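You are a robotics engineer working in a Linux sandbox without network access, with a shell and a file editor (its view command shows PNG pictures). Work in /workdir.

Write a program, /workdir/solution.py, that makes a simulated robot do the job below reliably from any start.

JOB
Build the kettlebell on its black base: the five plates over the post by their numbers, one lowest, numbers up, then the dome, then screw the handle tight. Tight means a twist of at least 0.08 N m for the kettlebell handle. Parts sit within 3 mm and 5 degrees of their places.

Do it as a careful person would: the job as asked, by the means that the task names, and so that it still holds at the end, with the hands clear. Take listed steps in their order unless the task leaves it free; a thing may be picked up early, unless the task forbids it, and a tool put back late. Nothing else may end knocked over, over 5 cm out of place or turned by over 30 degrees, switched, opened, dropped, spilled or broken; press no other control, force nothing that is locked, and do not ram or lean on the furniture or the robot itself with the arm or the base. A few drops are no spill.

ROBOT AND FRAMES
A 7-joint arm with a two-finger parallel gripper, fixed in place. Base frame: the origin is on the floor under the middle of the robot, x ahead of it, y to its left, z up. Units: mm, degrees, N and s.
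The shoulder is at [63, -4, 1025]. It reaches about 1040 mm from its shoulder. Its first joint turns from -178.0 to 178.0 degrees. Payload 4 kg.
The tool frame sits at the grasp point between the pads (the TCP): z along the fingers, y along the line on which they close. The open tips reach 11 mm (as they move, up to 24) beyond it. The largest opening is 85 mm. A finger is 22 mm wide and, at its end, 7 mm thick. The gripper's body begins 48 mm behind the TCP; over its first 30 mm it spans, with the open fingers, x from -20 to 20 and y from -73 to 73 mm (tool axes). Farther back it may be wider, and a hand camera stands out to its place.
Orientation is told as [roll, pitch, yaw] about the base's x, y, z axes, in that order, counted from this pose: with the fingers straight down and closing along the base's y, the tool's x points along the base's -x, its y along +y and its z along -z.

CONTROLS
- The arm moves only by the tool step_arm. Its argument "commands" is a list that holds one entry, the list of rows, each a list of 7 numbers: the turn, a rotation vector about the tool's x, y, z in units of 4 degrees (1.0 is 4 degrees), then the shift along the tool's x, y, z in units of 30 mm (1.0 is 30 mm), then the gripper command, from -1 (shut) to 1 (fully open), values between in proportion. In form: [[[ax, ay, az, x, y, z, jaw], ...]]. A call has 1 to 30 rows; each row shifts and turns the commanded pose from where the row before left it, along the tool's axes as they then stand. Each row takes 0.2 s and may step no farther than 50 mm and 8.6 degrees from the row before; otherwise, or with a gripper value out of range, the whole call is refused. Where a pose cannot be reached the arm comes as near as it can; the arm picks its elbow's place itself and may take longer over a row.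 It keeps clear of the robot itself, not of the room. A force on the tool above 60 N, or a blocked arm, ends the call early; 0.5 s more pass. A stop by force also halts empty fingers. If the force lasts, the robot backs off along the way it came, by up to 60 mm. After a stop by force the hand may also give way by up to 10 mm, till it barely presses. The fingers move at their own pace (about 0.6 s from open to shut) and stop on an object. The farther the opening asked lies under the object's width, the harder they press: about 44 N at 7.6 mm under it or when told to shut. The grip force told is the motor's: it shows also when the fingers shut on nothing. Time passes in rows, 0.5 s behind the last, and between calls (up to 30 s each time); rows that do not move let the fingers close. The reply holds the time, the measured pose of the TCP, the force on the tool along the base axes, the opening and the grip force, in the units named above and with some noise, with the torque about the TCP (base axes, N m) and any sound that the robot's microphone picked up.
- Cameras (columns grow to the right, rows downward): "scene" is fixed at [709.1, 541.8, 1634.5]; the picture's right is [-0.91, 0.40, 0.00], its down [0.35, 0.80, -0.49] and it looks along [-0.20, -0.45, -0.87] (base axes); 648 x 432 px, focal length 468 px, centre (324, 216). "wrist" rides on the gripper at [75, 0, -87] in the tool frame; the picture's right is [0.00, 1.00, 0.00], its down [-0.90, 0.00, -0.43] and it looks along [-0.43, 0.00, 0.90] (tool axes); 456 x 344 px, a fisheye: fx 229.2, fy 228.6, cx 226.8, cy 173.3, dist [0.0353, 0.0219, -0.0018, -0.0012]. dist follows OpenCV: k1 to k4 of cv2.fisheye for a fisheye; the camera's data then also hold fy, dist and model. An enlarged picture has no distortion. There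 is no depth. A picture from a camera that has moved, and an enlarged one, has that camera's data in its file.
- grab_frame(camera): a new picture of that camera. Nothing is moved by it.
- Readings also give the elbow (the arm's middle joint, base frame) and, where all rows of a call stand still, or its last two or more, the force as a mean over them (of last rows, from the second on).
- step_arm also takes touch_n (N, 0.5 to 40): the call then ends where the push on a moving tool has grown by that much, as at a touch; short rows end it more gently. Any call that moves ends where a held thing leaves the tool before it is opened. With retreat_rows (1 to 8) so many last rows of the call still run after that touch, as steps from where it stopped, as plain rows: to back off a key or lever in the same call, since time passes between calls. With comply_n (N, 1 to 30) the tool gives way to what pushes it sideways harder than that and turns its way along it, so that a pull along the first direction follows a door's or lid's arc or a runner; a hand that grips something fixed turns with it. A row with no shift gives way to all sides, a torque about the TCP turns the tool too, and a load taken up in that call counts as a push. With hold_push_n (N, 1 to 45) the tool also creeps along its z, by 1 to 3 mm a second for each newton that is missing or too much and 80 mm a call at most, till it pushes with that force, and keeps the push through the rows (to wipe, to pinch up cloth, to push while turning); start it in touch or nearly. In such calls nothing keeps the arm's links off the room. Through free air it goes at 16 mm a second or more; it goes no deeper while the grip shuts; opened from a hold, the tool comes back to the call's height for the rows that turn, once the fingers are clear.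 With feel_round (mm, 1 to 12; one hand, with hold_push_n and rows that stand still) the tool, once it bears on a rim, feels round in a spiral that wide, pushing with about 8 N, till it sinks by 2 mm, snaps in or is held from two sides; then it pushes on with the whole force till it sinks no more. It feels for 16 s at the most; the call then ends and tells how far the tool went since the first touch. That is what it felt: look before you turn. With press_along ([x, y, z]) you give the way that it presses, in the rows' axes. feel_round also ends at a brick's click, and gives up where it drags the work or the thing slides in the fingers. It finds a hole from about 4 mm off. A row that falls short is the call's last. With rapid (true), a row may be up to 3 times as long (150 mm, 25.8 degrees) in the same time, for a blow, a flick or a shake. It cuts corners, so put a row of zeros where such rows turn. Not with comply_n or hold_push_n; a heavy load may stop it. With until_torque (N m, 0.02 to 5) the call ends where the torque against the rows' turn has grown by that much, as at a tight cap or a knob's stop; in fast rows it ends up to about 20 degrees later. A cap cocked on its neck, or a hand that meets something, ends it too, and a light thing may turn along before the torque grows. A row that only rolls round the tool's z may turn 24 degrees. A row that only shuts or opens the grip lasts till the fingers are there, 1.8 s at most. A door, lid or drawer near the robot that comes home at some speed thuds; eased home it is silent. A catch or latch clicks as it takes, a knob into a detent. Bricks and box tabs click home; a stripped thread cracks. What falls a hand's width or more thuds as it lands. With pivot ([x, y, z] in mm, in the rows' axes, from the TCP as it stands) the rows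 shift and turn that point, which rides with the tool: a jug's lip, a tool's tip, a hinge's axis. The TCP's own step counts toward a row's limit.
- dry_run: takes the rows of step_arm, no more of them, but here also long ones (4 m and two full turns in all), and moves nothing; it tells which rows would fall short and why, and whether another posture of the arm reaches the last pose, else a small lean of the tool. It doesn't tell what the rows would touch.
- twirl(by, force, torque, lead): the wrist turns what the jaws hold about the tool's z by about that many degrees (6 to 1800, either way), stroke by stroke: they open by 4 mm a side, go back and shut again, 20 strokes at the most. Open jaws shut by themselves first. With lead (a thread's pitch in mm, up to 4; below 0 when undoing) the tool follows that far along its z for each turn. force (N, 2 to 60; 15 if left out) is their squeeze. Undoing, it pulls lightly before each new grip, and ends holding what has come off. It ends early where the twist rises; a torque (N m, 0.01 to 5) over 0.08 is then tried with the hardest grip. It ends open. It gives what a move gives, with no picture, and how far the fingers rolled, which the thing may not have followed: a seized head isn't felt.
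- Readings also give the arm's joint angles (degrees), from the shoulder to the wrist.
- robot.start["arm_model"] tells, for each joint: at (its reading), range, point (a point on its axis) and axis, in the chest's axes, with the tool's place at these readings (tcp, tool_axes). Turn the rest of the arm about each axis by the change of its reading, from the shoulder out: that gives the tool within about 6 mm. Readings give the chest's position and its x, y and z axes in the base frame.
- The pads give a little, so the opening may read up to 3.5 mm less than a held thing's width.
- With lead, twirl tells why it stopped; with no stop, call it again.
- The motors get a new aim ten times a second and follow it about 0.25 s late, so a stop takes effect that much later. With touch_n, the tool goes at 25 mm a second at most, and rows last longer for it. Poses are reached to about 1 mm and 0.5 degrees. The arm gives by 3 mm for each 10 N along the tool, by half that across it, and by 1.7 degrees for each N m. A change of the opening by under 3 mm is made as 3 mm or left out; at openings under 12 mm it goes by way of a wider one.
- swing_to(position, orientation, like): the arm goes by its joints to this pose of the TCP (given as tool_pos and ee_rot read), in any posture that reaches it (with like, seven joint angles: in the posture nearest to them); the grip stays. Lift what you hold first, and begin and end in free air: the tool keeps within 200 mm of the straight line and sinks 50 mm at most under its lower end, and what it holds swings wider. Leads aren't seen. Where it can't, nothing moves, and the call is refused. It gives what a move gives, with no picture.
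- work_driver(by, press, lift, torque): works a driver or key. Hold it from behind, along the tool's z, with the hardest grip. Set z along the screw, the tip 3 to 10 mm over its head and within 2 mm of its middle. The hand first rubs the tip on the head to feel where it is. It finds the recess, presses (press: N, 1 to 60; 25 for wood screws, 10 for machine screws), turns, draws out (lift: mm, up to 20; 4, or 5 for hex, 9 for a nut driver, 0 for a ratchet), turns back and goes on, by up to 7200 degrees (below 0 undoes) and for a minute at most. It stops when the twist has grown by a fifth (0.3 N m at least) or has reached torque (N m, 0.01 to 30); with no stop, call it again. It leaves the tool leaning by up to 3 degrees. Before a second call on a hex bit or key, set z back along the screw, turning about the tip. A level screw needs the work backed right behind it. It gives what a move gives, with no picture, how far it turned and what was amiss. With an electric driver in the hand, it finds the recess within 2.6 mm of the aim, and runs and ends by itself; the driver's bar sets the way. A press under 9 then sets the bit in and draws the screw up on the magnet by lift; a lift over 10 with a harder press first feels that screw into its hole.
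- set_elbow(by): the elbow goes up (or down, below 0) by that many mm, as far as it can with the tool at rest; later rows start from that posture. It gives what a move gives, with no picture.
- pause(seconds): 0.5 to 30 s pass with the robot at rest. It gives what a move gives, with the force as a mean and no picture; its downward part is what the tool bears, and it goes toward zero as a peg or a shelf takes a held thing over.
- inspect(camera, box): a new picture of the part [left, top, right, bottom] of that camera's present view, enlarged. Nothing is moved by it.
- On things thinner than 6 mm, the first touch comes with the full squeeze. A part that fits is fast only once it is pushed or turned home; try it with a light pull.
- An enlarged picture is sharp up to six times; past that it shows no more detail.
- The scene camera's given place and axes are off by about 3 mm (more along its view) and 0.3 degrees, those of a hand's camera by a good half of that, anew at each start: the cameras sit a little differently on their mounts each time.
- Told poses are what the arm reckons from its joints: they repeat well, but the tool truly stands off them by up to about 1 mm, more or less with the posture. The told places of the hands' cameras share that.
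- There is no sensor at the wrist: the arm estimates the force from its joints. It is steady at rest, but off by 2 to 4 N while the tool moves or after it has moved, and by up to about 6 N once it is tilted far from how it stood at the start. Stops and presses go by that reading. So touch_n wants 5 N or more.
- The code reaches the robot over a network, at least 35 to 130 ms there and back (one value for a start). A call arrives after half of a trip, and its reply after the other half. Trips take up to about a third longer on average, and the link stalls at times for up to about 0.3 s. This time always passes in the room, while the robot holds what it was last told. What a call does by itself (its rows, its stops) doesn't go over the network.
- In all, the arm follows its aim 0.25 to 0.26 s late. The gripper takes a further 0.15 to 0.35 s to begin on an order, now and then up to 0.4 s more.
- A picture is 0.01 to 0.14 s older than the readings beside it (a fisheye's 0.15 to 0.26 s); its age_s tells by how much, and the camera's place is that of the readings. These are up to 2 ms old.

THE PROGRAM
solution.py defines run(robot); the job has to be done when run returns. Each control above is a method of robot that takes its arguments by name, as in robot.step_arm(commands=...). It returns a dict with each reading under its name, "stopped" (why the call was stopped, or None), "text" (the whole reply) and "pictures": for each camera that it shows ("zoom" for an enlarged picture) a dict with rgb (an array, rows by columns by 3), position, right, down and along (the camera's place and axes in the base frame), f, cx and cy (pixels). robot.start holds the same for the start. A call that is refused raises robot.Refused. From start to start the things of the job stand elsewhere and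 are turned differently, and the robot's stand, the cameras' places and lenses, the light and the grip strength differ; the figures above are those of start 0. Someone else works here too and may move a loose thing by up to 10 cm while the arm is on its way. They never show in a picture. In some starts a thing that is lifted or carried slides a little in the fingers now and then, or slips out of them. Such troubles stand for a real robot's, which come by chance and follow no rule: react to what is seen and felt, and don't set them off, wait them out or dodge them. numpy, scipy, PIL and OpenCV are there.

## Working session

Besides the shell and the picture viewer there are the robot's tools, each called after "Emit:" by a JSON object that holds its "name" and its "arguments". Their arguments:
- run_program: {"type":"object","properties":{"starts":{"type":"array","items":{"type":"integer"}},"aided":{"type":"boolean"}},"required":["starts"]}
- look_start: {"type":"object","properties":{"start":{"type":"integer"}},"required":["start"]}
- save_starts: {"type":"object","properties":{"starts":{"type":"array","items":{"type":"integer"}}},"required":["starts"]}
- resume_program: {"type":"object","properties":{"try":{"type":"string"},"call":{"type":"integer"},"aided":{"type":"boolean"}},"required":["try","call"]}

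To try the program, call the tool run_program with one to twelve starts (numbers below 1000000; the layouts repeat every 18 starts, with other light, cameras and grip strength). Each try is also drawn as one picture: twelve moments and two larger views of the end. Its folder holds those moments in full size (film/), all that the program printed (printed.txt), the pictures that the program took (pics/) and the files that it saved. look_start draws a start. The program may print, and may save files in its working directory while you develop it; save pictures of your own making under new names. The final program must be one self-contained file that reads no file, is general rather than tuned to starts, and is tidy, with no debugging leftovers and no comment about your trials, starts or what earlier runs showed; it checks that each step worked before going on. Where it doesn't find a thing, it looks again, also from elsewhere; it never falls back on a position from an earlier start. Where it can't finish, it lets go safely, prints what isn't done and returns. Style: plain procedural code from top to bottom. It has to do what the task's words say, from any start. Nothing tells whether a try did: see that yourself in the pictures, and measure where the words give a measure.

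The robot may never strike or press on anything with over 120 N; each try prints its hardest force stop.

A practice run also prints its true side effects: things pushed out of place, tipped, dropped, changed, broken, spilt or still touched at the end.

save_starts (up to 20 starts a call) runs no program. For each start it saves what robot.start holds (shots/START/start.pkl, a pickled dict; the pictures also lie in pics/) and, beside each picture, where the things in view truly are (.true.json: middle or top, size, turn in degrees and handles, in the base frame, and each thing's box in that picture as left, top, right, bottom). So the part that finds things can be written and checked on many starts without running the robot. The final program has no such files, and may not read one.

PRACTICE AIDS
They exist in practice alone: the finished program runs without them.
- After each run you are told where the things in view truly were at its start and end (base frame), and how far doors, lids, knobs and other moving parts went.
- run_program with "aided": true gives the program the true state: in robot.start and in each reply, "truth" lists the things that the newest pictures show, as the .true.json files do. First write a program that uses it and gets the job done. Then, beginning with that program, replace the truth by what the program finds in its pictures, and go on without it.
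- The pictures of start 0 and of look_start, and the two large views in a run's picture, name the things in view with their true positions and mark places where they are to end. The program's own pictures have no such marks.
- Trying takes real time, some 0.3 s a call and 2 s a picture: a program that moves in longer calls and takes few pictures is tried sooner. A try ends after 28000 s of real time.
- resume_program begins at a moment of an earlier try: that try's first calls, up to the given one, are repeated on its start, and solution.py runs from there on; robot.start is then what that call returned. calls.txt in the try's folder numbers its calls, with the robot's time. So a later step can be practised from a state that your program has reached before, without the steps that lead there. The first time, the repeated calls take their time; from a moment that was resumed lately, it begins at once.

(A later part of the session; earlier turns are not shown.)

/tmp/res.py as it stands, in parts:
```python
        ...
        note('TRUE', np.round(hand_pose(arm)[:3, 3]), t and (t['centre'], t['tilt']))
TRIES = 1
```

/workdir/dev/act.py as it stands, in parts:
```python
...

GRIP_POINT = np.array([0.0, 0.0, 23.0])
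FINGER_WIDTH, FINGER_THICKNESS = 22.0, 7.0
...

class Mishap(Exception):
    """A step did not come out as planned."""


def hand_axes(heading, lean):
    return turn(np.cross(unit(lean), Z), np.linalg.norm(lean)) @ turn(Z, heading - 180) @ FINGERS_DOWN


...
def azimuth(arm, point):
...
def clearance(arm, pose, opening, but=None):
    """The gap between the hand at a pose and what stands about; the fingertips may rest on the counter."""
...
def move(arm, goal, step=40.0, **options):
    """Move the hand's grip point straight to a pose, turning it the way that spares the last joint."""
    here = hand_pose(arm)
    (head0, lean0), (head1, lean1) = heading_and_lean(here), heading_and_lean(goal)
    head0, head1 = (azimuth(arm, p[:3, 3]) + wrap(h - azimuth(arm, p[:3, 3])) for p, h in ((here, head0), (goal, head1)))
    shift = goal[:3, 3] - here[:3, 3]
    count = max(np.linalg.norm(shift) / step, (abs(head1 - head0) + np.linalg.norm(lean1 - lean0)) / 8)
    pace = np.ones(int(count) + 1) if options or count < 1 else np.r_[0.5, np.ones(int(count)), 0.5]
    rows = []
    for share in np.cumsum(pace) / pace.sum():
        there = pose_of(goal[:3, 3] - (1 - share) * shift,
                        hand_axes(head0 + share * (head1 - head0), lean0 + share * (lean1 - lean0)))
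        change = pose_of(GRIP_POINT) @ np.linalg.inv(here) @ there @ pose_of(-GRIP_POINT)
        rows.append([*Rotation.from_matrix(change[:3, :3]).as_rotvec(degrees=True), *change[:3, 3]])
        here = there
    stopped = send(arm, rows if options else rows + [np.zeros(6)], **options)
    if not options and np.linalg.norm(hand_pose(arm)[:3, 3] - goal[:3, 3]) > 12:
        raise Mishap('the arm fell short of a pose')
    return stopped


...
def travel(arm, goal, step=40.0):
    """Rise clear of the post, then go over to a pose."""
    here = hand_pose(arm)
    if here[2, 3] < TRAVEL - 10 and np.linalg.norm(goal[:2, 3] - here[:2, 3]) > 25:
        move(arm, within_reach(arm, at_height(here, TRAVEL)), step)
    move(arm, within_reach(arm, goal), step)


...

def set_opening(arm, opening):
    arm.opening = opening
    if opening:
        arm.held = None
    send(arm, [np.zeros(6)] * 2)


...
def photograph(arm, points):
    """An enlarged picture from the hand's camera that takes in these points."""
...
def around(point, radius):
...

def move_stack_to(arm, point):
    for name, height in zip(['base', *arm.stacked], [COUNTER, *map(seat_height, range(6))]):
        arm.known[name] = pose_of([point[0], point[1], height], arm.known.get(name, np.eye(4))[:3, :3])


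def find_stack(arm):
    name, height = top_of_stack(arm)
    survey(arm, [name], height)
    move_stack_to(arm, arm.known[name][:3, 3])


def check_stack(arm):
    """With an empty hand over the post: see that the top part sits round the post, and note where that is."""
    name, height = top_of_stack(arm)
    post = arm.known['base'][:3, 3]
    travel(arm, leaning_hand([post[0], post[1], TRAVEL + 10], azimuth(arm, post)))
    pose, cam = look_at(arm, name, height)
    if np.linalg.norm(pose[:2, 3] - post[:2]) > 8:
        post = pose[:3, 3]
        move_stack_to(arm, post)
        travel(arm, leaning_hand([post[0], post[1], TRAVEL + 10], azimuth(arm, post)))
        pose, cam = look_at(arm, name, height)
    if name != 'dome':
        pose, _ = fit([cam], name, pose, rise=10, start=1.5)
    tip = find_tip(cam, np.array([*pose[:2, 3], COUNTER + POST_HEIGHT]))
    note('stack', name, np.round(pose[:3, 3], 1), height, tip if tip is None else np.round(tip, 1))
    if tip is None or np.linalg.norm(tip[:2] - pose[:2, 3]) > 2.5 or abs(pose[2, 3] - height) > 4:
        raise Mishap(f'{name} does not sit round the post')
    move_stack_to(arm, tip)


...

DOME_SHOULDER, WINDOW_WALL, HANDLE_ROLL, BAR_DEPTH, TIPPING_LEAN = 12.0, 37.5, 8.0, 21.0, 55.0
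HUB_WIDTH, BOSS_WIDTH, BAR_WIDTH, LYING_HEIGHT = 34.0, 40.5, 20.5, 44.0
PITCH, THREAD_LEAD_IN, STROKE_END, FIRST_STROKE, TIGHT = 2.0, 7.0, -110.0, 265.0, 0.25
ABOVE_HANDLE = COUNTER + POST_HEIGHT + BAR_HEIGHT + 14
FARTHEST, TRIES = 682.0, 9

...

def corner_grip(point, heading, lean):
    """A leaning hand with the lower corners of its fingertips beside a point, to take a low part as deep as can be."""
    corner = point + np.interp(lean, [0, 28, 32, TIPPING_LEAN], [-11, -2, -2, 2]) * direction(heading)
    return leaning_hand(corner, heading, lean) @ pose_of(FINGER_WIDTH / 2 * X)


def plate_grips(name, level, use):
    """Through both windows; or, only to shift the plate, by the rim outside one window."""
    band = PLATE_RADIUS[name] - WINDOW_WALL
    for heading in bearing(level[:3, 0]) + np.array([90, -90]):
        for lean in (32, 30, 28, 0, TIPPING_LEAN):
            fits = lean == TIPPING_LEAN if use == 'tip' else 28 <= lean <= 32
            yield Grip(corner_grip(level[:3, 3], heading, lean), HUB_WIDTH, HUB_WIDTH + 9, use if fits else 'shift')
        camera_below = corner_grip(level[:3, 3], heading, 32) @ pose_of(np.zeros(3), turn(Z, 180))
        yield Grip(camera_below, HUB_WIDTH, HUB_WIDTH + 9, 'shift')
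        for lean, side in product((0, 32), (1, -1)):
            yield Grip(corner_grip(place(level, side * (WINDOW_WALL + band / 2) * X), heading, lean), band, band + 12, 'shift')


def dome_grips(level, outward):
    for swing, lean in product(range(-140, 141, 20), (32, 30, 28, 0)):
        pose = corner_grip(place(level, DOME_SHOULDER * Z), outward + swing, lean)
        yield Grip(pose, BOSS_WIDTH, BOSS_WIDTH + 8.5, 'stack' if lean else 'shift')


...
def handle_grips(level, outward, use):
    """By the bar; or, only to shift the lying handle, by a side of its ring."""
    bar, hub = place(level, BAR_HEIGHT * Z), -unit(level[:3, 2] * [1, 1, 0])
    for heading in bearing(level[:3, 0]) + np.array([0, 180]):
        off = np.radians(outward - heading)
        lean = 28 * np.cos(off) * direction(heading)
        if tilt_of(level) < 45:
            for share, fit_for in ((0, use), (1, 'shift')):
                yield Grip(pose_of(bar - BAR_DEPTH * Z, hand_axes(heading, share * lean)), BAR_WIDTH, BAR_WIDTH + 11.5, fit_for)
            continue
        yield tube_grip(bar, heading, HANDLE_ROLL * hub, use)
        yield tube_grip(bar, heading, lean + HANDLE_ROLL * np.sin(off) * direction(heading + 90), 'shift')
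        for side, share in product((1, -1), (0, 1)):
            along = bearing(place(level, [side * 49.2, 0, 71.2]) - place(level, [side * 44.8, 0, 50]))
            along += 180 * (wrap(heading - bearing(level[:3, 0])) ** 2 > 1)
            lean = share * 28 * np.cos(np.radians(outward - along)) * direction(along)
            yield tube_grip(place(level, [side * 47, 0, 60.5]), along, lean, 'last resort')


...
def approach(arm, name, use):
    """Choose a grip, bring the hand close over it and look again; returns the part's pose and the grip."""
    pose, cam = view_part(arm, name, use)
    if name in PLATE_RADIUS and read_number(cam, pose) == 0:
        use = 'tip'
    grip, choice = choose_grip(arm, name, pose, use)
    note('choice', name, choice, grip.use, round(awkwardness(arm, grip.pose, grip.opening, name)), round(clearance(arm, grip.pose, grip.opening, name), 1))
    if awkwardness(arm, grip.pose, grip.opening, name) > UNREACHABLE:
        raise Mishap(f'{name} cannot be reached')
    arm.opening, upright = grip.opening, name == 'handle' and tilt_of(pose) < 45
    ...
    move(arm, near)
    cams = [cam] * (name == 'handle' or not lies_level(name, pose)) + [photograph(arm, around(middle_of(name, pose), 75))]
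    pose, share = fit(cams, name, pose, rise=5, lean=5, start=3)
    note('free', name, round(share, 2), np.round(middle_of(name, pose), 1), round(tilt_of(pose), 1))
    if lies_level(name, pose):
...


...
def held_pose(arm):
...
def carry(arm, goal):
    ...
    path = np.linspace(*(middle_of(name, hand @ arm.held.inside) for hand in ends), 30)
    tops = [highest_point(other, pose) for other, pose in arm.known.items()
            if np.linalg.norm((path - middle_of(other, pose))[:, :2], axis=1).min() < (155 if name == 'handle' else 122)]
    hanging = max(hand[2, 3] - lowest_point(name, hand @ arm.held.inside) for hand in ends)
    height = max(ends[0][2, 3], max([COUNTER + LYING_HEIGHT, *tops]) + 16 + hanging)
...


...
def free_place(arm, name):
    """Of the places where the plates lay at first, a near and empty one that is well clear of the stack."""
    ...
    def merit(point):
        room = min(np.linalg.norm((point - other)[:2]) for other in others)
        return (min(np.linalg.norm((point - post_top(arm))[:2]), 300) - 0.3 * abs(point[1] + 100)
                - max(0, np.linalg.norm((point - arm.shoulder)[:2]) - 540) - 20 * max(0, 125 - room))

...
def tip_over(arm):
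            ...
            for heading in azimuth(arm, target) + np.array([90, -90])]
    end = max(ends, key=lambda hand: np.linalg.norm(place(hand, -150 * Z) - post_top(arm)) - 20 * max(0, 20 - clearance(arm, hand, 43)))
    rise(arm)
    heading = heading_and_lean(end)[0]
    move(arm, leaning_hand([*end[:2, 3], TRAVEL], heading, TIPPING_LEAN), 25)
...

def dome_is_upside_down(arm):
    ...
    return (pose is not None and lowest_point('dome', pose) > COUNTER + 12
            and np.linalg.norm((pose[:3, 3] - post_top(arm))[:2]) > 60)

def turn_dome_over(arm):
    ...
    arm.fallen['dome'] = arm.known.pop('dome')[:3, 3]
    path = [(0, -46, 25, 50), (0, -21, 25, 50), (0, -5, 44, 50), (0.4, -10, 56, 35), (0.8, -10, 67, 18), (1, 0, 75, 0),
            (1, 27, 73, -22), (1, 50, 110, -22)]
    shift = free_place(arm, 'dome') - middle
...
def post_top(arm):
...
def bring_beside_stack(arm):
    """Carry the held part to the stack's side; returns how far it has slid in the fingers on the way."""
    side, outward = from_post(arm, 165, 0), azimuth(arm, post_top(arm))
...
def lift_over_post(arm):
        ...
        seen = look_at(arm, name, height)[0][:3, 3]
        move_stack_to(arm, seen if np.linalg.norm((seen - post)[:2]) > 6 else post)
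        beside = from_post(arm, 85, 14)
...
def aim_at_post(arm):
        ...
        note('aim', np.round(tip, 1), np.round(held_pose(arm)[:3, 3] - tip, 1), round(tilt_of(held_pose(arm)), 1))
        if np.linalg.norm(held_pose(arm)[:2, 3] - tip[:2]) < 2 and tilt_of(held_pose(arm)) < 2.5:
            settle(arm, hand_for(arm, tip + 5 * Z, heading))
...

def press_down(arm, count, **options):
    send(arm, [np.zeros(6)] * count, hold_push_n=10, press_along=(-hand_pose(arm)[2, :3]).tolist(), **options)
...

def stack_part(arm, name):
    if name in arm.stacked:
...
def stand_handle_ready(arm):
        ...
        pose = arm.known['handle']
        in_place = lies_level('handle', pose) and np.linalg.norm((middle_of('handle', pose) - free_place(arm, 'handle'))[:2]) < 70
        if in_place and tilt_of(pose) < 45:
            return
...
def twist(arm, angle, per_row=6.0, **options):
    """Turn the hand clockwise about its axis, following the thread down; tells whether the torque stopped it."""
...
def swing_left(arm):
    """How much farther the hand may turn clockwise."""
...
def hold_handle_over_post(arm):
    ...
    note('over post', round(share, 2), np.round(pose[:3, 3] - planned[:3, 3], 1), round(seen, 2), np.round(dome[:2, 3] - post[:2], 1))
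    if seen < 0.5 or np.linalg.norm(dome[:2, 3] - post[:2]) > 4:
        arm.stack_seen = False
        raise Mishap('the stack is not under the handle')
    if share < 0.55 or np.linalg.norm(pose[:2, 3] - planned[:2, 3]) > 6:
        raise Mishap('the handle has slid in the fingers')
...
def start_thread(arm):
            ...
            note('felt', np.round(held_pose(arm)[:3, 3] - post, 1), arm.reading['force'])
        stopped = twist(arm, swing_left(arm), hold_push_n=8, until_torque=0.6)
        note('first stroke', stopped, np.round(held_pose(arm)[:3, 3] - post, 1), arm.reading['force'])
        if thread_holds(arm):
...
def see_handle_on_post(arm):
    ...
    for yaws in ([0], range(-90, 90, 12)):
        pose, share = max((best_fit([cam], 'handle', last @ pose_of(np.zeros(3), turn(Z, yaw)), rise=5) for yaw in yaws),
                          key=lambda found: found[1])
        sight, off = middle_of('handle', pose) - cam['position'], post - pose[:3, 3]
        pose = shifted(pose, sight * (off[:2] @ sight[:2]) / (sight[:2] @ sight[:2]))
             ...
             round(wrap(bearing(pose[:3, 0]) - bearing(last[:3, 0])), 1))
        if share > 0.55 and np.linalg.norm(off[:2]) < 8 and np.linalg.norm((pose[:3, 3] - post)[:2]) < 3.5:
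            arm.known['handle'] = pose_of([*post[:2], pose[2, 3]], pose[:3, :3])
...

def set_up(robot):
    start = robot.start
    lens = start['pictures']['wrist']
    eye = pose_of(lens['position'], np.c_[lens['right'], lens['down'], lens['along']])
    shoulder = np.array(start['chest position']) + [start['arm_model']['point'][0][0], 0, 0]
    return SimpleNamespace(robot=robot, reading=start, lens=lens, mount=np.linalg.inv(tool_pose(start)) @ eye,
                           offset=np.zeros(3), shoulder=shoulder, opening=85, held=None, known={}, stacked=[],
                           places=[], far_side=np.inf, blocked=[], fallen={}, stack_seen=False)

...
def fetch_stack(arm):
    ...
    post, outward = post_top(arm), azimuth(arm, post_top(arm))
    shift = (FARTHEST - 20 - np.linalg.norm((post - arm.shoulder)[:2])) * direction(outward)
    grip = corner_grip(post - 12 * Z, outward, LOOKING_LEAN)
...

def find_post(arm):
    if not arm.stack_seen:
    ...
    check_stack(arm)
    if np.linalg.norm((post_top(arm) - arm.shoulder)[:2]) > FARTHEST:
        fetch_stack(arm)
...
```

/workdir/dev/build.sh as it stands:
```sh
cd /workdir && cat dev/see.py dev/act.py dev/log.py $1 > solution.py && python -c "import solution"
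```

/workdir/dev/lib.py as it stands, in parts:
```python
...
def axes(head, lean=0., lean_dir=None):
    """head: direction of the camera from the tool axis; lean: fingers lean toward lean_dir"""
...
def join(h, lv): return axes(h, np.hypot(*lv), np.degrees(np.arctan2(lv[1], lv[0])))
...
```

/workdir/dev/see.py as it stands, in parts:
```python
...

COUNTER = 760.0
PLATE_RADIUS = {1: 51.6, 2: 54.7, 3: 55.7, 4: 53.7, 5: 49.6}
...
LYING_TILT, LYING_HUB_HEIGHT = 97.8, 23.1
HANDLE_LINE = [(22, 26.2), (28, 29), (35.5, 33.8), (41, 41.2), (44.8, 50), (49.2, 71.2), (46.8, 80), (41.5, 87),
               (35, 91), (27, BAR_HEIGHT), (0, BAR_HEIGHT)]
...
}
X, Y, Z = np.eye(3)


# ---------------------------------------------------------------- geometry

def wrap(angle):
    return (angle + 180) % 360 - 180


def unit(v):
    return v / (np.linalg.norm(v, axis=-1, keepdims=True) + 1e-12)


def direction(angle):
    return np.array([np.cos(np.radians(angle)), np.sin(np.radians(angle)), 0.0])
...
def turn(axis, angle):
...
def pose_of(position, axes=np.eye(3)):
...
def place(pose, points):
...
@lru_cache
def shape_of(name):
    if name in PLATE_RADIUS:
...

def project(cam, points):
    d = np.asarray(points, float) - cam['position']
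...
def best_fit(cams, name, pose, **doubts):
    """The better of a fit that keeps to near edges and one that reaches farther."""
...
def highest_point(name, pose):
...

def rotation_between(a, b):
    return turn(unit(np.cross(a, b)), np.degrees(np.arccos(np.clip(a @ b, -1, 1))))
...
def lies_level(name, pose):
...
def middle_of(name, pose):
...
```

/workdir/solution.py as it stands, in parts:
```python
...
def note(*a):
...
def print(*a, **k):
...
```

Emit:
{"name": "resume_program", "arguments": {"try": "019_start83", "call": 134, "aided": true}}

```text
start 83: the program ran to its end; ended at 305 s after 54 calls; force stops 0; side effects: none; picture: runs/032_start83/film.png
truly, at the start (base frame, mm): kettlebell base middle [616.0, 135.0, 816.0], turned -101.0 degrees; red weight plate middle [449.0, 54.0, 765.0], turned 32.0 degrees; orange weight plate middle [441.0, 325.0, 765.0], turned -97.0 degrees; yellow weight plate middle [465.0, -151.0, 765.0], turned -139.0 degrees; green weight plate middle [645.0, 322.0, 765.0], turned 5.0 degrees; blue weight plate middle [434.0, 196.0, 765.0], turned -92.0 degrees; kettlebell dome middle [635.0, -4.0, 773.0], turned -88.0 degrees; kettlebell handle middle [647.0, -133.0, 776.0], turned 2.0 degrees; sponge middle [740.0, -260.0, 776.0]; top left drawer unit drawer middle [589.0, 150.0, 648.0], slid to 0.0 (shut 0.0, open 455.0); tea towel middle [821.0, 163.0, 763.0], its own corners [[707.0, -4.0, 761.0], [711.0, -3.0, 763.0], [710.0, 4.0, 764.0], [710.0, 9.0, 766.0]], 26% lying open; used paper cup middle [670.0, -430.0, 799.0], turned -70.0 degrees
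truly, at the end (base frame, mm): kettlebell base middle [616.0, 135.0, 816.0], turned -101.0 degrees; red weight plate middle [616.0, 134.0, 787.0], turned 105.0 degrees; orange weight plate middle [617.0, 135.0, 797.0], turned -77.0 degrees; yellow weight plate middle [617.0, 134.0, 807.0], turned -76.0 degrees; green weight plate middle [617.0, 134.0, 817.0], turned -76.0 degrees; blue weight plate middle [617.0, 134.0, 827.0], turned -76.0 degrees; kettlebell dome middle [435.0, -94.0, 773.0], turned 96.0 degrees; kettlebell handle middle [653.0, -176.0, 776.0], turned -24.0 degrees; sponge middle [740.0, -260.0, 776.0]; top left drawer unit drawer middle [589.0, 150.0, 648.0], slid to 0.0 (shut 0.0, open 455.0); used paper cup middle [670.0, -430.0, 799.0], turned -70.0 degrees
truly, parts that move: top left drawer unit drawer slides from 0 (shut) to 455 (open) mm: 0 at the start, 0 to 0 on the way, 0 at the end; spray bottle trigger turns from 0 (shut) to 20 (open) degrees: -0 at the start, -0 to -0 on the way, -0 at the end; second left drawer unit drawer slides from 0 (shut) to 455 (open) mm: 0 at the start, 0 to 0 on the way, 0 at the end; third left drawer unit drawer slides from 0 (shut) to 455 (open) mm: 0 at the start, 0 to 0 on the way, 0 at the end
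dome: the grip on dome failed
```

```bash
cd /workdir && cut -c1-170 runs/032_start83/notes.txt | head -24; grep -h "dome pinch" runs/031_start82/notes.txt
```

```text
228.0 #2 search dome 0.42 [689. -52. 765.]
228.0 #4 lead dome [632. -18. 870.] True 0.78 (array([674. , -44.3, 792.7]), 0)
234.3 #5 look dome 25 0.99 (array([675.5, -45.4, 790.2]), 4)
244.2 #5 TRUE [656. -36. 785.] ([675.0, -45.0, 773.0], 180)
244.2 #5 dome pinch 35.7 [-0.6, 2.5, -0.1]
247.7 #5 TRUE [671. -44. 804.] ([691.0, -52.0, 782.0], 148)
247.7 #5 dome pinch 12.0 [-0.6, 2.7, -1.3]
253.6 #5 TRUE [582. -71. 816.] ([596.0, -77.0, 787.0], 131)
253.6 #5 dome pinch 11.5 [1.8, 2.1, -3.8]
259.3 #5 TRUE [ 499. -100.  827.] ([507.0, -103.0, 795.0], 117)
259.3 #5 dome pinch 11.5 [-0.1, 1.8, -2.7]
263.0 #5 TRUE [ 467. -119.  835.] ([468.0, -118.0, 801.0], 103)
263.0 #5 dome pinch 11.1 [0.5, 1.7, -2.9]
267.5 #5 TRUE [ 490. -132.  838.] ([471.0, -121.0, 803.0], 94)
267.5 #5 dome pinch 36.3 [-1.7, 2.8, 0.2]
271.2 #5 TRUE [ 512. -138.  864.] ([435.0, -94.0, 773.0], 180)
271.2 #5 dome pinch 35.9 [-1.9, 0.7, -1.6]
285.5 #7 search dome 0.59 [ 441. -103.  765.]
285.5 #9 lead dome [438. -95. 775.] True 0.94 (array([436.3, -94.2, 780.6]), 15)
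291.4 #10 look dome 25 0.99 (array([435.7, -95.1, 788.5]), 4)
291.4 #10 choice dome 29 stack 1 41.8
296.1 #11 free dome 0.93 [435.8 -95.1 788.5] 4.4
296.1 #11 close dome 0.93 [435.8 -95.1 788.5]
299.1 #11 touch dome -0.6
304.2 #12 dome pinch 36.4 [-3.0, -0.4, 0.6]
307.7 #12 dome pinch 12.1 [-2.7, -0.2, 1.0]
312.8 #12 dome pinch 12.1 [-1.7, 1.2, -4.2]
317.8 #12 dome pinch 11.5 [-1.6, 0.0, -3.9]
320.9 #12 dome pinch 11.5 [-0.2, 0.3, -4.4]
324.9 #12 dome pinch 36.7 [-3.1, 0.6, -0.7]
328.4 #12 dome pinch 36.4 [-0.3, 0.1, -1.1]
353.4 #17 dome pinch 36.4 [-1.7, 0.4, -2.6]
357.1 #17 dome pinch 12.8 [-2.7, 0.4, -2.9]
360.0 #17 dome pinch 12.4 [-1.4, 0.5, -8.1]
363.0 #17 dome pinch 12.4 [-0.4, -0.8, -7.4]
365.5 #17 dome pinch 12.4 [-0.8, 0.6, -6.8]
370.3 #17 dome pinch 36.4 [-0.7, 0.7, 0.2]
374.0 #17 dome pinch 36.0 [-1.5, 1.5, -0.6]
```

```bash
cd /workdir && python - <<'E'
s=open('dev/act.py').read()
s=s.replace("""(0.8, -10, 67, 18), (1, 0, 75, 0),
            (1, 27, 73, -22), (1, 50, 110, -22)]""","""(0.8, -20, 66, 18), (1, -20, 73, 0),
            (1, 20, 70, -34), (1, 65, 70, -34)]""")
open('dev/act.py','w').write(s)
E
sed -i 's/^TRIES = 1/TRIES = 3/' /tmp/res.py; sh dev/build.sh /tmp/res.py
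```

```text
(no output)
```

Emit:
{"name": "resume_program", "arguments": {"try": "019_start83", "call": 134, "aided": true}}

```text
start 83: the program ran to its end; ended at 382 s after 117 calls; force stops 0; side effects: none; picture: runs/033_start83/film.png
truly, at the start (base frame, mm): kettlebell base middle [616.0, 135.0, 816.0], turned -101.0 degrees; red weight plate middle [449.0, 54.0, 765.0], turned 32.0 degrees; orange weight plate middle [441.0, 325.0, 765.0], turned -97.0 degrees; yellow weight plate middle [465.0, -151.0, 765.0], turned -139.0 degrees; green weight plate middle [645.0, 322.0, 765.0], turned 5.0 degrees; blue weight plate middle [434.0, 196.0, 765.0], turned -92.0 degrees; kettlebell dome middle [635.0, -4.0, 773.0], turned -88.0 degrees; kettlebell handle middle [647.0, -133.0, 776.0], turned 2.0 degrees; sponge middle [740.0, -260.0, 776.0]; top left drawer unit drawer middle [589.0, 150.0, 648.0], slid to 0.0 (shut 0.0, open 455.0); tea towel middle [821.0, 163.0, 763.0], its own corners [[707.0, -4.0, 761.0], [711.0, -3.0, 763.0], [710.0, 4.0, 764.0], [710.0, 9.0, 766.0]], 26% lying open; used paper cup middle [670.0, -430.0, 799.0], turned -70.0 degrees
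truly, at the end (base frame, mm): kettlebell base middle [616.0, 135.0, 816.0], turned -101.0 degrees; red weight plate middle [616.0, 134.0, 787.0], turned 105.0 degrees; orange weight plate middle [617.0, 135.0, 797.0], turned -77.0 degrees; yellow weight plate middle [617.0, 134.0, 807.0], turned -76.0 degrees; green weight plate middle [617.0, 134.0, 817.0], turned -76.0 degrees; blue weight plate middle [617.0, 134.0, 827.0], turned -76.0 degrees; kettlebell dome middle [414.0, -138.0, 773.0], turned 83.0 degrees; kettlebell handle middle [653.0, -176.0, 776.0], turned -24.0 degrees
truly, parts that move: top left drawer unit drawer slides from 0 (shut) to 455 (open) mm: 0 at the start, 0 to 0 on the way, 0 at the end; spray bottle trigger turns from 0 (shut) to 20 (open) degrees: -0 at the start, -0 to -0 on the way, -0 at the end; second left drawer unit drawer slides from 0 (shut) to 455 (open) mm: 0 at the start, 0 to 0 on the way, 0 at the end; third left drawer unit drawer slides from 0 (shut) to 455 (open) mm: 0 at the start, 0 to 0 on the way, 0 at the end
dome: stopped in row 22: the held thing left the tool; the commanded pose is now the measured one
dome: the grip on dome failed
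dome: the dome still lies upside down
```

```bash
cd /workdir && cut -c1-170 runs/033_start83/notes.txt | head -20;  python /tmp/mkres.py 019_start82 c039 "'dome'" > /tmp/res.py; sh dev/build.sh /tmp/res.py
```

```text
228.0 #2 search dome 0.43 [675. -44. 765.]
228.0 #4 lead dome [632. -18. 870.] True 0.8 (array([676.8, -45.1, 786.1]), 3)
234.1 #5 look dome 25 0.94 (array([675.2, -45.6, 789. ]), 5)
246.0 #5 TRUE [655. -37. 785.] ([675.0, -45.0, 773.0], 180)
246.0 #5 dome pinch 35.7 [-0.9, 1.6, 0.6]
249.7 #5 TRUE [670. -43. 805.] ([690.0, -51.0, 782.0], 147)
249.7 #5 dome pinch 12.0 [0.2, 2.4, -0.7]
255.6 #5 TRUE [583. -71. 816.] ([597.0, -76.0, 787.0], 131)
255.6 #5 dome pinch 11.5 [2.8, 1.6, -4.2]
260.5 #5 PRINT dome: stopped in row 22: the held thing left the tool; the commanded pose is now the measured one
277.8 #7 search dome 0.59 [ 502. -102.  765.]
277.8 #9 lead dome [795. -81. 876.] True 0.46 (array([797.9, -94.7, 816.9]), 64)
277.8 #10 lead dome [807. -97. 802.] True 0.5 (array([ 843. , -100.4,  798.6]), 64)
277.8 #11 lead dome [711. -85. 876.] True 0.46 (array([712.6, -80.5, 889.2]), 71)
277.8 #12 lead dome [ 763. -101.  802.] True 0.47 (array([808.3, -99.5, 801.8]), 63)
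287.5 #14 search dome 0.53 [505. -86. 765.]
287.5 #16 lead dome [ 779. -101.  876.] True 0.48 (array([ 738.5, -107.1,  875. ]), 65)
287.5 #17 lead dome [ 799. -101.  802.] True 0.52 (array([833.3, -96.1, 797.7]), 66)
295.3 #19 search dome 0.68 [ 507. -112.  765.]
295.3 #21 lead dome [ 775. -125.  802.] True 0.43 (array([ 827.1, -105.2,  780.2]), 43)
```

Emit:
{"name": "resume_program", "arguments": {"try": "019_start82", "call": 160, "aided": true}}

```text
start 82: the program ran to its end; ended at 466 s after 144 calls; force stops 0; side effects: none; picture: runs/034_start82/film.png
truly, at the start (base frame, mm): kettlebell base middle [681.0, 183.0, 816.0], turned -153.0 degrees; red weight plate middle [511.0, 75.0, 765.0], turned -96.0 degrees; orange weight plate middle [528.0, 395.0, 765.0], turned 36.0 degrees; yellow weight plate middle [505.0, -154.0, 765.0], turned 139.0 degrees; green weight plate middle [694.0, 343.0, 765.0], turned -83.0 degrees; blue weight plate middle [484.0, 224.0, 765.0], turned -91.0 degrees; kettlebell dome middle [650.0, 27.0, 773.0], turned 157.0 degrees; kettlebell handle middle [742.0, -112.0, 813.0], turned 0.0 degrees
truly, at the end (base frame, mm): kettlebell base middle [681.0, 183.0, 816.0], turned -153.0 degrees; red weight plate middle [680.0, 183.0, 787.0], turned -74.0 degrees; orange weight plate middle [681.0, 184.0, 797.0], turned -74.0 degrees; yellow weight plate middle [680.0, 183.0, 807.0], turned 106.0 degrees; green weight plate middle [680.0, 183.0, 817.0], turned -73.0 degrees; blue weight plate middle [681.0, 183.0, 827.0], turned -74.0 degrees; kettlebell dome middle [680.0, 184.0, 845.0], turned 179.0 degrees; kettlebell handle middle [742.0, -112.0, 813.0], turned 0.0 degrees; tea towel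 middle [871.0, 213.0, 763.0], its own corners [[757.0, 46.0, 761.0], [761.0, 47.0, 763.0], [760.0, 54.0, 764.0], [760.0, 59.0, 766.0]], 26% lying open; tea tin middle [902.0, 72.0, 1216.0], turned -80.0 degrees; lid middle [902.0, 72.0, 1267.0], turned -80.0 degrees; sponge middle [790.0, -210.0, 776.0]
dome: the arm fell short of a pose
dome: the grip on dome failed
```

```bash
cd /workdir && grep -E "TRUE|pinch|PRINT" runs/033_start83/notes.txt | tail -16 | cut -c1-150; grep -E "pinch|PRINT|look dome" runs/034_start82/notes.txt | cut -c1-150; grep -B1 -A1 "^32[0-9]" runs/034_start82/moves.txt | cut -c1-200 | head -12
```

```text
330.1 #36 PRINT dome: the grip on dome failed
346.5 #37 TRUE [ 482. -109.  786.] ([496.0, -92.0, 773.0], 180)
346.5 #37 dome pinch 35.9 [-1.8, -0.2, 0.1]
350.0 #37 TRUE [492. -98. 804.] ([507.0, -81.0, 782.0], 148)
350.0 #37 dome pinch 12.0 [-1.9, 0.5, -1.3]
353.1 #37 TRUE [ 478. -111.  817.] ([487.0, -100.0, 788.0], 130)
353.1 #37 dome pinch 12.0 [-0.2, 0.4, -4.1]
356.4 #37 TRUE [ 459. -129.  826.] ([465.0, -121.0, 794.0], 120)
356.4 #37 dome pinch 11.5 [-0.1, 1.3, -4.7]
359.1 #37 TRUE [ 452. -134.  833.] ([455.0, -130.0, 799.0], 111)
359.1 #37 dome pinch 11.5 [-1.2, 1.5, -5.2]
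364.4 #37 TRUE [ 482. -103.  840.] ([414.0, -139.0, 774.0], 179)
364.4 #37 dome pinch 35.7 [-0.4, 1.0, -1.1]
368.3 #37 TRUE [507. -72. 819.] ([414.0, -138.0, 773.0], 180)
368.3 #37 dome pinch 35.7 [0.1, -0.8, 0.0]
377.4 #41 PRINT dome: the dome still lies upside down
296.3 #13 look dome 25 0.94 (array([657.3,  -1.1, 788.2]), 4)
304.6 #13 dome pinch 36.4 [-3.2, -0.1, 0.6]
308.2 #13 dome pinch 12.1 [-3.2, -0.6, 0.8]
313.3 #13 dome pinch 11.5 [-1.2, -0.4, -4.1]
318.6 #13 dome pinch 11.5 [-1.2, -0.2, -4.1]
322.2 #13 dome pinch 10.8 [-1.5, 0.1, -3.2]
327.3 #13 dome pinch 36.4 [-0.8, 0.5, -1.0]
330.1 #13 PRINT dome: the arm fell short of a pose
370.4 #34 look dome 25 0.0 None
370.4 #35 look dome 120 0.85 (array([ 521.3, -180.7,  786.4]), 7)
372.2 #36 look dome 25 0.95 (array([ 522.2, -180.5,  788.5]), 5)
382.4 #37 PRINT dome: the grip on dome failed
387.6 #38 look dome 25 0.97 (array([ 522. , -180.7,  788.6]), 5)
399.1 #38 dome pinch 36.0 [-1.2, -0.1, -1.8]
402.4 #38 dome pinch 12.4 [-0.6, 1.5, -2.4]
405.6 #38 dome pinch 12.4 [-1.8, 0.4, -6.1]
408.9 #38 dome pinch 12.1 [-1.2, -0.4, -5.8]
411.4 #38 dome pinch 12.1 [0.0, 0.1, -2.5]
416.2 #38 dome pinch 36.0 [-0.9, -0.2, 1.0]
419.9 #38 dome pinch 36.0 [-0.9, 0.8, 1.7]
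432.7 #41 look dome 25 0.96 (array([ 524.2, -161.5,  763.8]), 1)
465.9 #47 look dome 25 0.8 (array([680.3, 182.6, 836.8]), 0)
318.6 step_arm 2 {} [536.8, -123.9, 847.2] [-18.1, -0.2, 149.9] F [-1.2, -0.2, -4.1] T [0.03, 0.0, -0.13] w 11.5 27.1 [-35.0, 38.0, -14.0, 97.2, -13.4, 44.7, 3.3] None  []
321.2 step_arm 10 {} [513.1, -142.3, 856.2] [0.3, 0.2, 150.0] F [-1.8, -0.2, -2.0] T [-0.1, -0.06, -0.2] w 10.8 26.6 [-18.1, 34.4, -1.2, 96.7, 1.4, 48.8, -13.8] None  []
322.2 step_arm 2 {} [513.0, -142.4, 856.2] [0.3, 0.2, 150.0] F [-1.5, 0.1, -3.2] T [-0.12, -0.06, -0.22] w 10.8 26.5 [-18.1, 34.3, -1.2, 96.8, 1.4, 48.8, -13.8] None  []
324.9 step_arm 11 {} [544.3, -95.0, 858.9] [33.9, 0.8, 150.1] F [1.4, 0.9, 15.6] T [-0.14, -0.19, 0.01] w 10.1 27.2 [12.6, 49.1, 13.2, 77.8, 19.4, 73.4, -41.2] None  []
327.3 step_arm 2 {} [544.6, -94.9, 859.7] [33.8, 0.8, 150.1] F [-0.8, 0.5, -1.0] T [-0.03, -0.19, -0.01] w 36.4 0.0 [12.6, 48.9, 13.2, 77.8, 19.4, 73.3, -41.1] None  []
330.1 step_arm 11 {} [557.3, -58.4, 837.4] [34.0, -0.9, 149.8] F [-0.3, -0.4, -1.2] T [-0.12, -0.14, -0.13] w 36.4 0.1 [14.6, 53.6, 12.2, 72.2, 17.2, 77.0, -42.6] None  []
```

```bash
cd /workdir && python - <<'E'
s=open('dev/act.py').read()
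s=s.replace("""(0.8, -20, 66, 18), (1, -20, 73, 0),
            (1, 20, 70, -34), (1, 65, 70, -34)]""","""(0.8, -20, 64, 22), (1, -25, 72, 5),
            (1, 55, 73, -24), (1, 80, 105, -24)]""")
open('dev/act.py','w').write(s)
E
sh dev/build.sh /tmp/res.py
```

```text
(no output)
```

Emit:
{"name": "resume_program", "arguments": {"try": "019_start82", "call": 160, "aided": true}}

```text
start 82: the program ran to its end; ended at 376 s after 74 calls; force stops 0; side effects: none; picture: runs/035_start82/film.png
truly, at the start (base frame, mm): kettlebell base middle [681.0, 183.0, 816.0], turned -153.0 degrees; red weight plate middle [511.0, 75.0, 765.0], turned -96.0 degrees; orange weight plate middle [528.0, 395.0, 765.0], turned 36.0 degrees; yellow weight plate middle [505.0, -154.0, 765.0], turned 139.0 degrees; green weight plate middle [694.0, 343.0, 765.0], turned -83.0 degrees; blue weight plate middle [484.0, 224.0, 765.0], turned -91.0 degrees; kettlebell dome middle [650.0, 27.0, 773.0], turned 157.0 degrees; kettlebell handle middle [742.0, -112.0, 813.0], turned 0.0 degrees
truly, at the end (base frame, mm): kettlebell base middle [681.0, 183.0, 816.0], turned -153.0 degrees; red weight plate middle [680.0, 183.0, 787.0], turned -74.0 degrees; orange weight plate middle [681.0, 184.0, 797.0], turned -74.0 degrees; yellow weight plate middle [680.0, 183.0, 807.0], turned 106.0 degrees; green weight plate middle [680.0, 183.0, 817.0], turned -73.0 degrees; blue weight plate middle [681.0, 183.0, 827.0], turned -74.0 degrees; kettlebell dome middle [680.0, 183.0, 845.0], turned 132.0 degrees; kettlebell handle middle [742.0, -112.0, 813.0], turned 0.0 degrees; tea towel middle [871.0, 213.0, 763.0], its own corners [[757.0, 46.0, 761.0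], [761.0, 47.0, 763.0], [760.0, 54.0, 764.0], [760.0, 59.0, 766.0]], 26% lying open; tea tin middle [902.0, 72.0, 1216.0], turned -80.0 degrees; lid middle [902.0, 72.0, 1267.0], turned -80.0 degrees; sponge middle [790.0, -210.0, 776.0]
truly, parts that move: top left drawer unit drawer slides from 0 (shut) to 455 (open) mm: 0 at the start, 0 to 0 on the way, 0 at the end
```

```bash
cd /workdir && grep -E "pinch|PRINT|look dome" runs/035_start82/notes.txt | cut -c1-150;  python /tmp/mkres.py 019_start83 c030 "'dome'" > /tmp/res.py; echo "TRIES = 4" >> /tmp/res.py; sh dev/build.sh /tmp/res.py
```

```text
296.9 #13 look dome 25 0.94 (array([ 6.576e+02, -6.000e-01,  7.883e+02]), 5)
306.4 #13 dome pinch 36.4 [-3.2, -0.5, 1.2]
310.2 #13 dome pinch 12.4 [-3.1, 0.1, -1.2]
315.3 #13 dome pinch 12.1 [-2.0, 0.2, -3.9]
320.7 #13 dome pinch 11.5 [-0.1, 0.6, -3.6]
324.4 #13 dome pinch 11.5 [-0.4, 0.5, -2.6]
330.8 #13 dome pinch 36.4 [0.7, 0.3, 0.1]
334.3 #13 dome pinch 36.0 [0.0, -0.5, -0.7]
345.6 #16 look dome 25 0.96 (array([548. , -80.3, 764.1]), 2)
375.6 #22 look dome 25 0.78 (array([680.2, 182.5, 836.8]), 0)
```

Emit:
{"name": "resume_program", "arguments": {"try": "019_start83", "call": 134, "aided": true}}

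```text
start 83: the program ran to its end; ended at 326 s after 64 calls; force stops 0; side effects: none; picture: runs/036_start83/film.png
truly, at the start (base frame, mm): kettlebell base middle [616.0, 135.0, 816.0], turned -101.0 degrees; red weight plate middle [449.0, 54.0, 765.0], turned 32.0 degrees; orange weight plate middle [441.0, 325.0, 765.0], turned -97.0 degrees; yellow weight plate middle [465.0, -151.0, 765.0], turned -139.0 degrees; green weight plate middle [645.0, 322.0, 765.0], turned 5.0 degrees; blue weight plate middle [434.0, 196.0, 765.0], turned -92.0 degrees; kettlebell dome middle [635.0, -4.0, 773.0], turned -88.0 degrees; kettlebell handle middle [647.0, -133.0, 776.0], turned 2.0 degrees; sponge middle [740.0, -260.0, 776.0]; top left drawer unit drawer middle [589.0, 150.0, 648.0], slid to 0.0 (shut 0.0, open 455.0); tea towel middle [821.0, 163.0, 763.0], its own corners [[707.0, -4.0, 761.0], [711.0, -3.0, 763.0], [710.0, 4.0, 764.0], [710.0, 9.0, 766.0]], 26% lying open; used paper cup middle [670.0, -430.0, 799.0], turned -70.0 degrees
truly, at the end (base frame, mm): kettlebell base middle [616.0, 135.0, 816.0], turned -101.0 degrees; red weight plate middle [616.0, 134.0, 787.0], turned 105.0 degrees; orange weight plate middle [617.0, 135.0, 797.0], turned -77.0 degrees; yellow weight plate middle [617.0, 134.0, 807.0], turned -76.0 degrees; green weight plate middle [617.0, 134.0, 817.0], turned -76.0 degrees; blue weight plate middle [617.0, 134.0, 827.0], turned -76.0 degrees; kettlebell dome middle [615.0, 135.0, 845.0], turned 50.0 degrees; kettlebell handle middle [653.0, -176.0, 776.0], turned -24.0 degrees; tea towel middle [821.0, 163.0, 763.0], its own corners [[707.0, -4.0, 761.0], [711.0, -3.0, 763.0], [710.0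, 4.0, 764.0], [710.0, 9.0, 766.0]], 26% lying open; top left drawer unit drawer middle [589.0, 150.0, 648.0], slid to 0.0 (shut 0.0, open 455.0); second left drawer unit drawer middle [589.0, 150.0, 519.0], slid to 0.0 (shut 0.0, open 455.0); sponge middle [740.0, -260.0, 776.0]; glass storage jar middle [883.0, 312.0, 1242.0], turned 3.0 degrees
truly, parts that move: top left drawer unit drawer slides from 0 (shut) to 455 (open) mm: 0 at the start, 0 to 0 on the way, 0 at the end; spray bottle trigger turns from 0 (shut) to 20 (open) degrees: -0 at the start, -0 to -0 on the way, -0 at the end; second left drawer unit drawer slides from 0 (shut) to 455 (open) mm: 0 at the start, 0 to 0 on the way, 0 at the end; third left drawer unit drawer slides from 0 (shut) to 455 (open) mm: 0 at the start, 0 to 0 on the way, 0 at the end
```

```bash
cd /workdir && cp dev/act.py dev/act_v5.py && cat > dev/final.py <<'E'
import ast
src=open('/workdir/dev/see.py').read()+open('/workdir/dev/act.py').read()
drop=set()
for n in ast.walk(ast.parse(src)):
    if isinstance(n,ast.Expr) and isinstance(n.value,ast.Call) and getattr(n.value.func,'id','')=='note':
        drop|=set(range(n.lineno,n.end_lineno+1))
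out=''.join(l for i,l in enumerate(src.splitlines(True),1) if i not in drop)
assert 'note(' not in out
open('/workdir/solution.py','w').write(out)
E
python dev/final.py; wc -l solution.py; awk 'length>120{print NR": "length}' solution.py; python -m pyflakes solution.py; python -m pylint --version 2>/dev/null | head -1; python -m flake8 --version 2>/dev/null
```

```text
1437 solution.py
522: 121
762: 127
787: 128
863: 122
949: 121
1000: 136
1025: 121
1198: 130
1287: 121
python3.13: No module named pyflakes
```

```bash
cd /workdir && python - <<'E'
see=open('dev/see.py').read(); act=open('dev/act.py').read()
def rep(s,a,b):
    assert s.count(a)==1,(s.count(a),a)
    return s.replace(a,b)

# ---- constants to the top
a=act.index('GRIP_POINT = np.array'); b=act.index('class Mishap'); c=act.index('def hand_axes')
act=act[:a]+act[c:]
a=act.index('DOME_SHOULDER, WINDOW_WALL'); b=act.index('def corner_grip')
act=act[:a]+act[b:]
a=see.index('COUNTER = 760.0'); b=see.index('HANDLE_LINE = ')
see=see[:a]+'''X, Y, Z = np.eye(3)

# The parts
PLATE_RADIUS = {1: 51.6, 2: 54.7, 3: 55.7, 4: 53.7, 5: 49.6}
PLATE_HUE = {1: 0, 2: 33, 3: 53, 4: 126, 5: 211}
PLATE_HEIGHT, HUB_WIDTH, WINDOW_WALL = 10.0, 34.0, 37.5
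BASE_HEIGHT, POST_HEIGHT, PITCH, THREAD_LEAD_IN = 22.0, 113.0, 2.0, 7.0
DOME_HEIGHT, DOME_SHOULDER, BOSS_WIDTH = 26.0, 12.0, 40.5
BAR_HEIGHT, BAR_WIDTH, TUBE_RADIUS = 92.5, 20.5, 10.6
LYING_TILT, LYING_HUB_HEIGHT, LYING_HEIGHT = 97.8, 23.1, 44.0
'''+see[b:]
see=rep(see,'''}
X, Y, Z = np.eye(3)
''','''}

# The hand, in the tool's axes from the grip point, and the arm's reach from the shoulder to the wrist
GRIP_POINT = np.array([0.0, 0.0, 23.0])
FINGER_WIDTH, FINGER_THICKNESS = 22.0, 7.0
FINGERS_DOWN = np.diag([-1.0, 1.0, -1.0])
WRIST = np.array([0.0, 0.0, -332.5])
BODY_BALLS = np.array([(0, 0, -113, 42), (-45, 0, -125, 22), (80, 0, -124, 28), (0, 0, -180, 46), (0, 0, -255, 46),
                       (*WRIST, 52)])
NEAREST, REACH, FARTHEST_POST = 250.0, 728.0, 682.0

# The counter: the areas that are searched, the places to look from and the heights that clear the work
COUNTER = 760.0
AREAS = [((340, 20), (860, 500)), ((340, -400), (860, 80))]
VIEWPOINTS = [(400, 50, COUNTER + 350), (330, -170, COUNTER + 350), (330, 260, COUNTER + 350)]
TRAVEL = COUNTER + POST_HEIGHT + 27
ABOVE_HANDLE = COUNTER + POST_HEIGHT + BAR_HEIGHT + 14

# The way of working; at LOOKING_LEAN the camera looks straight down through the hole of a held part
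LOOKING_LEAN, TIPPING_LEAN, HANDLE_ROLL, BAR_DEPTH = 32.0, 55.0, 8.0, 21.0
STROKE_END, FIRST_STROKE, TIGHT_TORQUE = -110.0, 265.0, 0.25
UNREACHABLE, TRIES = 5000, 9

Grip = namedtuple('Grip', 'pose width opening use')


class Mishap(Exception):
    """A step did not come out as planned."""
''')
act=act.replace('FARTHEST','FARTHEST_POST').replace('> TIGHT\n','> TIGHT_TORQUE\n')

# ---- long lines
act=rep(act,'''    head0, head1 = (azimuth(arm, p[:3, 3]) + wrap(h - azimuth(arm, p[:3, 3])) for p, h in ((here, head0), (goal, head1)))
''','''    out0, out1 = azimuth(arm, here[:3, 3]), azimuth(arm, goal[:3, 3])
    head0, head1 = out0 + wrap(head0 - out0), out1 + wrap(head1 - out1)
''')
act=rep(act,'''            yield Grip(corner_grip(place(level, side * (WINDOW_WALL + band / 2) * X), heading, lean), band, band + 12, 'shift')
''','''            rim = place(level, side * (WINDOW_WALL + band / 2) * X)
            yield Grip(corner_grip(rim, heading, lean), band, band + 12, 'shift')
''')
act=rep(act,'''                yield Grip(pose_of(bar - BAR_DEPTH * Z, hand_axes(heading, share * lean)), BAR_WIDTH, BAR_WIDTH + 11.5, fit_for)
''','''                pose = pose_of(bar - BAR_DEPTH * Z, hand_axes(heading, share * lean))
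                yield Grip(pose, BAR_WIDTH, BAR_WIDTH + 11.5, fit_for)
''')
act=rep(act,'''    cams = [cam] * (name == 'handle' or not lies_level(name, pose)) + [photograph(arm, around(middle_of(name, pose), 75))]
''','''    close = photograph(arm, around(middle_of(name, pose), 75))
    cams = [cam, close] if name == 'handle' or not lies_level(name, pose) else [close]
''')
act=rep(act,'''    tops = [highest_point(other, pose) for other, pose in arm.known.items()
            if np.linalg.norm((path - middle_of(other, pose))[:, :2], axis=1).min() < (155 if name == 'handle' else 122)]
''','''    berth = 155 if name == 'handle' else 122
    tops = [highest_point(other, pose) for other, pose in arm.known.items()
            if apart(path, middle_of(other, pose)).min() < berth]
''')
act=rep(act,'''    end = max(ends, key=lambda hand: np.linalg.norm(place(hand, -150 * Z) - post_top(arm)) - 20 * max(0, 20 - clearance(arm, hand, 43)))
''','''    end = max(ends, key=lambda hand: np.linalg.norm(place(hand, -150 * Z) - post_top(arm))
              - 20 * max(0, 20 - clearance(arm, hand, 43)))
''')
act=rep(act,'''        in_place = lies_level('handle', pose) and np.linalg.norm((middle_of('handle', pose) - free_place(arm, 'handle'))[:2]) < 70
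''','''        in_place = lies_level('handle', pose) and apart(middle_of('handle', pose), free_place(arm, 'handle')) < 70
''')
act=rep(act,'''        pose, share = max((best_fit([cam], 'handle', last @ pose_of(np.zeros(3), turn(Z, yaw)), rise=5) for yaw in yaws),
                          key=lambda found: found[1])
''','''        fits = [best_fit([cam], 'handle', last @ pose_of(np.zeros(3), turn(Z, yaw)), rise=5) for yaw in yaws]
        pose, share = max(fits, key=lambda found: found[1])
''')
act=rep(act,"stopped = twist(arm, swing_left(arm), hold_push_n=8, until_torque=0.6)\n        note('first stroke', stopped, ","twist(arm, swing_left(arm), hold_push_n=8, until_torque=0.6)\n        note('first stroke', round(swing_left(arm)), ")

# ---- level distance helper
see=rep(see,'''def direction(angle):''','''def apart(a, b):
    """The level distance between points."""
    return np.linalg.norm(np.asarray(a)[..., :2] - np.asarray(b)[..., :2], axis=-1)


def direction(angle):''')
import re
for a,b in [
 ("np.linalg.norm(goal[:2, 3] - here[:2, 3]) > 25","apart(goal[:3, 3], here[:3, 3]) > 25"),
 ("np.linalg.norm(pose[:2, 3] - post[:2]) > 8","apart(pose[:3, 3], post) > 8"),
 ("np.linalg.norm(tip[:2] - pose[:2, 3]) > 2.5","apart(tip, pose[:3, 3]) > 2.5"),
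 ("min(np.linalg.norm((point - other)[:2]) for other in others)","apart(others, point).min()"),
 ("min(np.linalg.norm((point - post_top(arm))[:2]), 300)","min(apart(point, post_top(arm)), 300)"),
 ("np.linalg.norm((point - arm.shoulder)[:2])","apart(point, arm.shoulder)"),
 ("np.linalg.norm((pose[:3, 3] - post_top(arm))[:2]) > 60","apart(pose[:3, 3], post_top(arm)) > 60"),
 ("np.linalg.norm((seen - post)[:2]) > 6","apart(seen, post) > 6"),
 ("np.linalg.norm(held_pose(arm)[:2, 3] - tip[:2]) < 2","apart(held_pose(arm)[:3, 3], tip) < 2"),
 ("np.linalg.norm(dome[:2, 3] - post[:2]) > 4","apart(dome[:3, 3], post) > 4"),
 ("np.linalg.norm(pose[:2, 3] - planned[:2, 3]) > 6","apart(pose[:3, 3], planned[:3, 3]) > 6"),
 ("np.linalg.norm((pose[:3, 3] - post)[:2]) < 3.5","apart(pose[:3, 3], post) < 3.5"),
 ("np.linalg.norm((post - arm.shoulder)[:2])","apart(post, arm.shoulder)"),
 ("np.linalg.norm((post_top(arm) - arm.shoulder)[:2])","apart(post_top(arm), arm.shoulder)"),
]: act=rep(act,a,b)
open('dev/see.py','w').write(see); open('dev/act.py','w').write(act)
E
python dev/final.py; awk 'length>120{print NR": "$0}' solution.py; sed -n '/^def dome_is_upside_down/,/^def post_top/p' solution.py
```

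```text
1041:     path = [(0, -46, 25, 50), (0, -21, 25, 50), (0, -5, 44, 50), (0.4, -10, 56, 35), (0.8, -20, 64, 22), (1, -25, 72, 5),
def dome_is_upside_down(arm):
    """Lying on its boss, the dome shows its rim well above the counter, away from the stack."""
    pose = arm.known.get('dome')
    return (pose is not None and lowest_point('dome', pose) > COUNTER + 12
            and apart(pose[:3, 3], post_top(arm)) > 60)


def turn_dome_over(arm):
    """Pinch the rim of the upturned dome, draw it to a free place and tip it over its far edge."""
    middle = at_height(view_part(arm, 'dome', 'stack')[0], COUNTER)[:3, 3]
    arm.fallen['dome'] = arm.known.pop('dome')[:3, 3]
    path = [(0, -46, 25, 50), (0, -21, 25, 50), (0, -5, 44, 50), (0.4, -10, 56, 35), (0.8, -20, 64, 22), (1, -25, 72, 5),
            (1, 55, 73, -24), (1, 80, 105, -24)]
    shift = free_place(arm, 'dome') - middle
    ways = [[pose_of(middle + share * shift + ahead * direction(way) + height * Z,
                     hand_axes(way + side, lean * direction(way))) for share, ahead, height, lean in path]
            for way, side in product(azimuth(arm, middle) + np.arange(-60, 61, 20), (90, -90))]
    hands = min(ways, key=lambda hands: sum(awkwardness(arm, shifted(hand, 8 * Z), 36) for hand in hands))
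    arm.opening = 36
    move(arm, at_height(hands[0], TRAVEL))
    settle(arm, hands[0], 20)
    for hand, opening in zip(hands[1:], (36, 0, 0, 0, 0, 36, 36)):
        move(arm, within_reach(arm, hand), 5)
        set_opening(arm, opening)
    arm.fallen['dome'] = middle + shift
    unfold(arm)
    survey(arm, ['dome'])
    if dome_is_upside_down(arm):
        raise Mishap('the dome still lies upside down')


# ---------------------------------------------------------------- plates and dome

def post_top(arm):
```

```bash
cd /workdir && python - <<'E'
see=open('dev/see.py').read(); act=open('dev/act.py').read()
def rep(s,a,b):
    assert s.count(a)==1,(s.count(a),a)
    return s.replace(a,b)
def doc(s,head,text):
    return rep(s,head+'\n',head+'\n    """'+text+'"""\n')
act=rep(act,'''    path = [(0, -46, 25, 50), (0, -21, 25, 50), (0, -5, 44, 50), (0.4, -10, 56, 35), (0.8, -20, 64, 22), (1, -25, 72, 5),
            (1, 55, 73, -24), (1, 80, 105, -24)]
''','''    path = [(0, -46, 25, 50), (0, -21, 25, 50), (0, -5, 44, 50), (0.4, -10, 56, 35), (0.8, -20, 64, 22),
            (1, -25, 72, 5), (1, 55, 73, -24), (1, 80, 105, -24)]
''')
act=doc(act,'def hand_axes(heading, lean):',"The tool's axes for a heading and a lean.")
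act=doc(act,'def set_opening(arm, opening):',"Shut the fingers (0), or open them and so let go of what they hold.")
act=doc(act,'def find_stack(arm):',"Search the counter for the stack, by its top part.")
act=doc(act,'def move_stack_to(arm, point):',"Note a new place for the base and all that sits on it.")
act=doc(act,'def dome_grips(level, outward):',"By the boss, from any side.")
act=doc(act,'def press_down(arm, count, **options):',"Push gently straight down for so many rows.")
act=doc(act,'def stack_part(arm, name):',"Put a plate or the dome over the post, taking it anew if it sits badly in the hand, and check the result.")
act=doc(act,'def find_post(arm):',"Make sure where the post stands, and that it is within reach.")
act=rep(act,'def set_up(robot):\n','''def set_up(robot):
    """What the program keeps in mind.

    known: the poses of the parts as last seen; stacked: the parts on the base; fallen: where parts were lost;
    places: where the plates lay; far_side: how far out the hand may stand without nearing the furniture;
    blocked: grips that failed; offset: the camera's error on its mount.
    """
''')
see=doc(see,'def shape_of(name):',"The edges of a part in its own axes.")
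see=doc(see,'def project(cam, points):',"The pixels at which points appear in a picture.")
see=doc(see,'def rotation_between(a, b):',"The least turn that takes one unit vector to another.")
act=rep(act,"returns how far it has slid in the fingers on the way.","returns how far it has slid or tilted in the fingers (mm).")
open('dev/see.py','w').write(see); open('dev/act.py','w').write(act)
E
python dev/final.py; awk 'length>120{print NR": "$0}' solution.py
python - <<'E'
import ast,re
s=open('/workdir/solution.py').read(); t=ast.parse(s)
names=[n.name for n in t.body if isinstance(n,ast.FunctionDef)]+[x.id for n in t.body if isinstance(n,ast.Assign) for x in ast.walk(n.targets[0]) if isinstance(x,ast.Name)]
print('unused globals',[n for n in names if len(re.findall(r'\b'+n+r'\b',s))<2])
for f in t.body:
    if isinstance(f,ast.FunctionDef):
        st={x.id for x in ast.walk(f) if isinstance(x,ast.Name) and isinstance(x.ctx,ast.Store)}|{a.arg for a in f.args.args}
        ld={x.id for x in ast.walk(f) if isinstance(x,ast.Name) and isinstance(x.ctx,ast.Load)}
        if st-ld-{'_'}: print(f.name,st-ld)
E
sh dev/build.sh
```

```text
unused globals []
rough_poses {'score', '_'}
```

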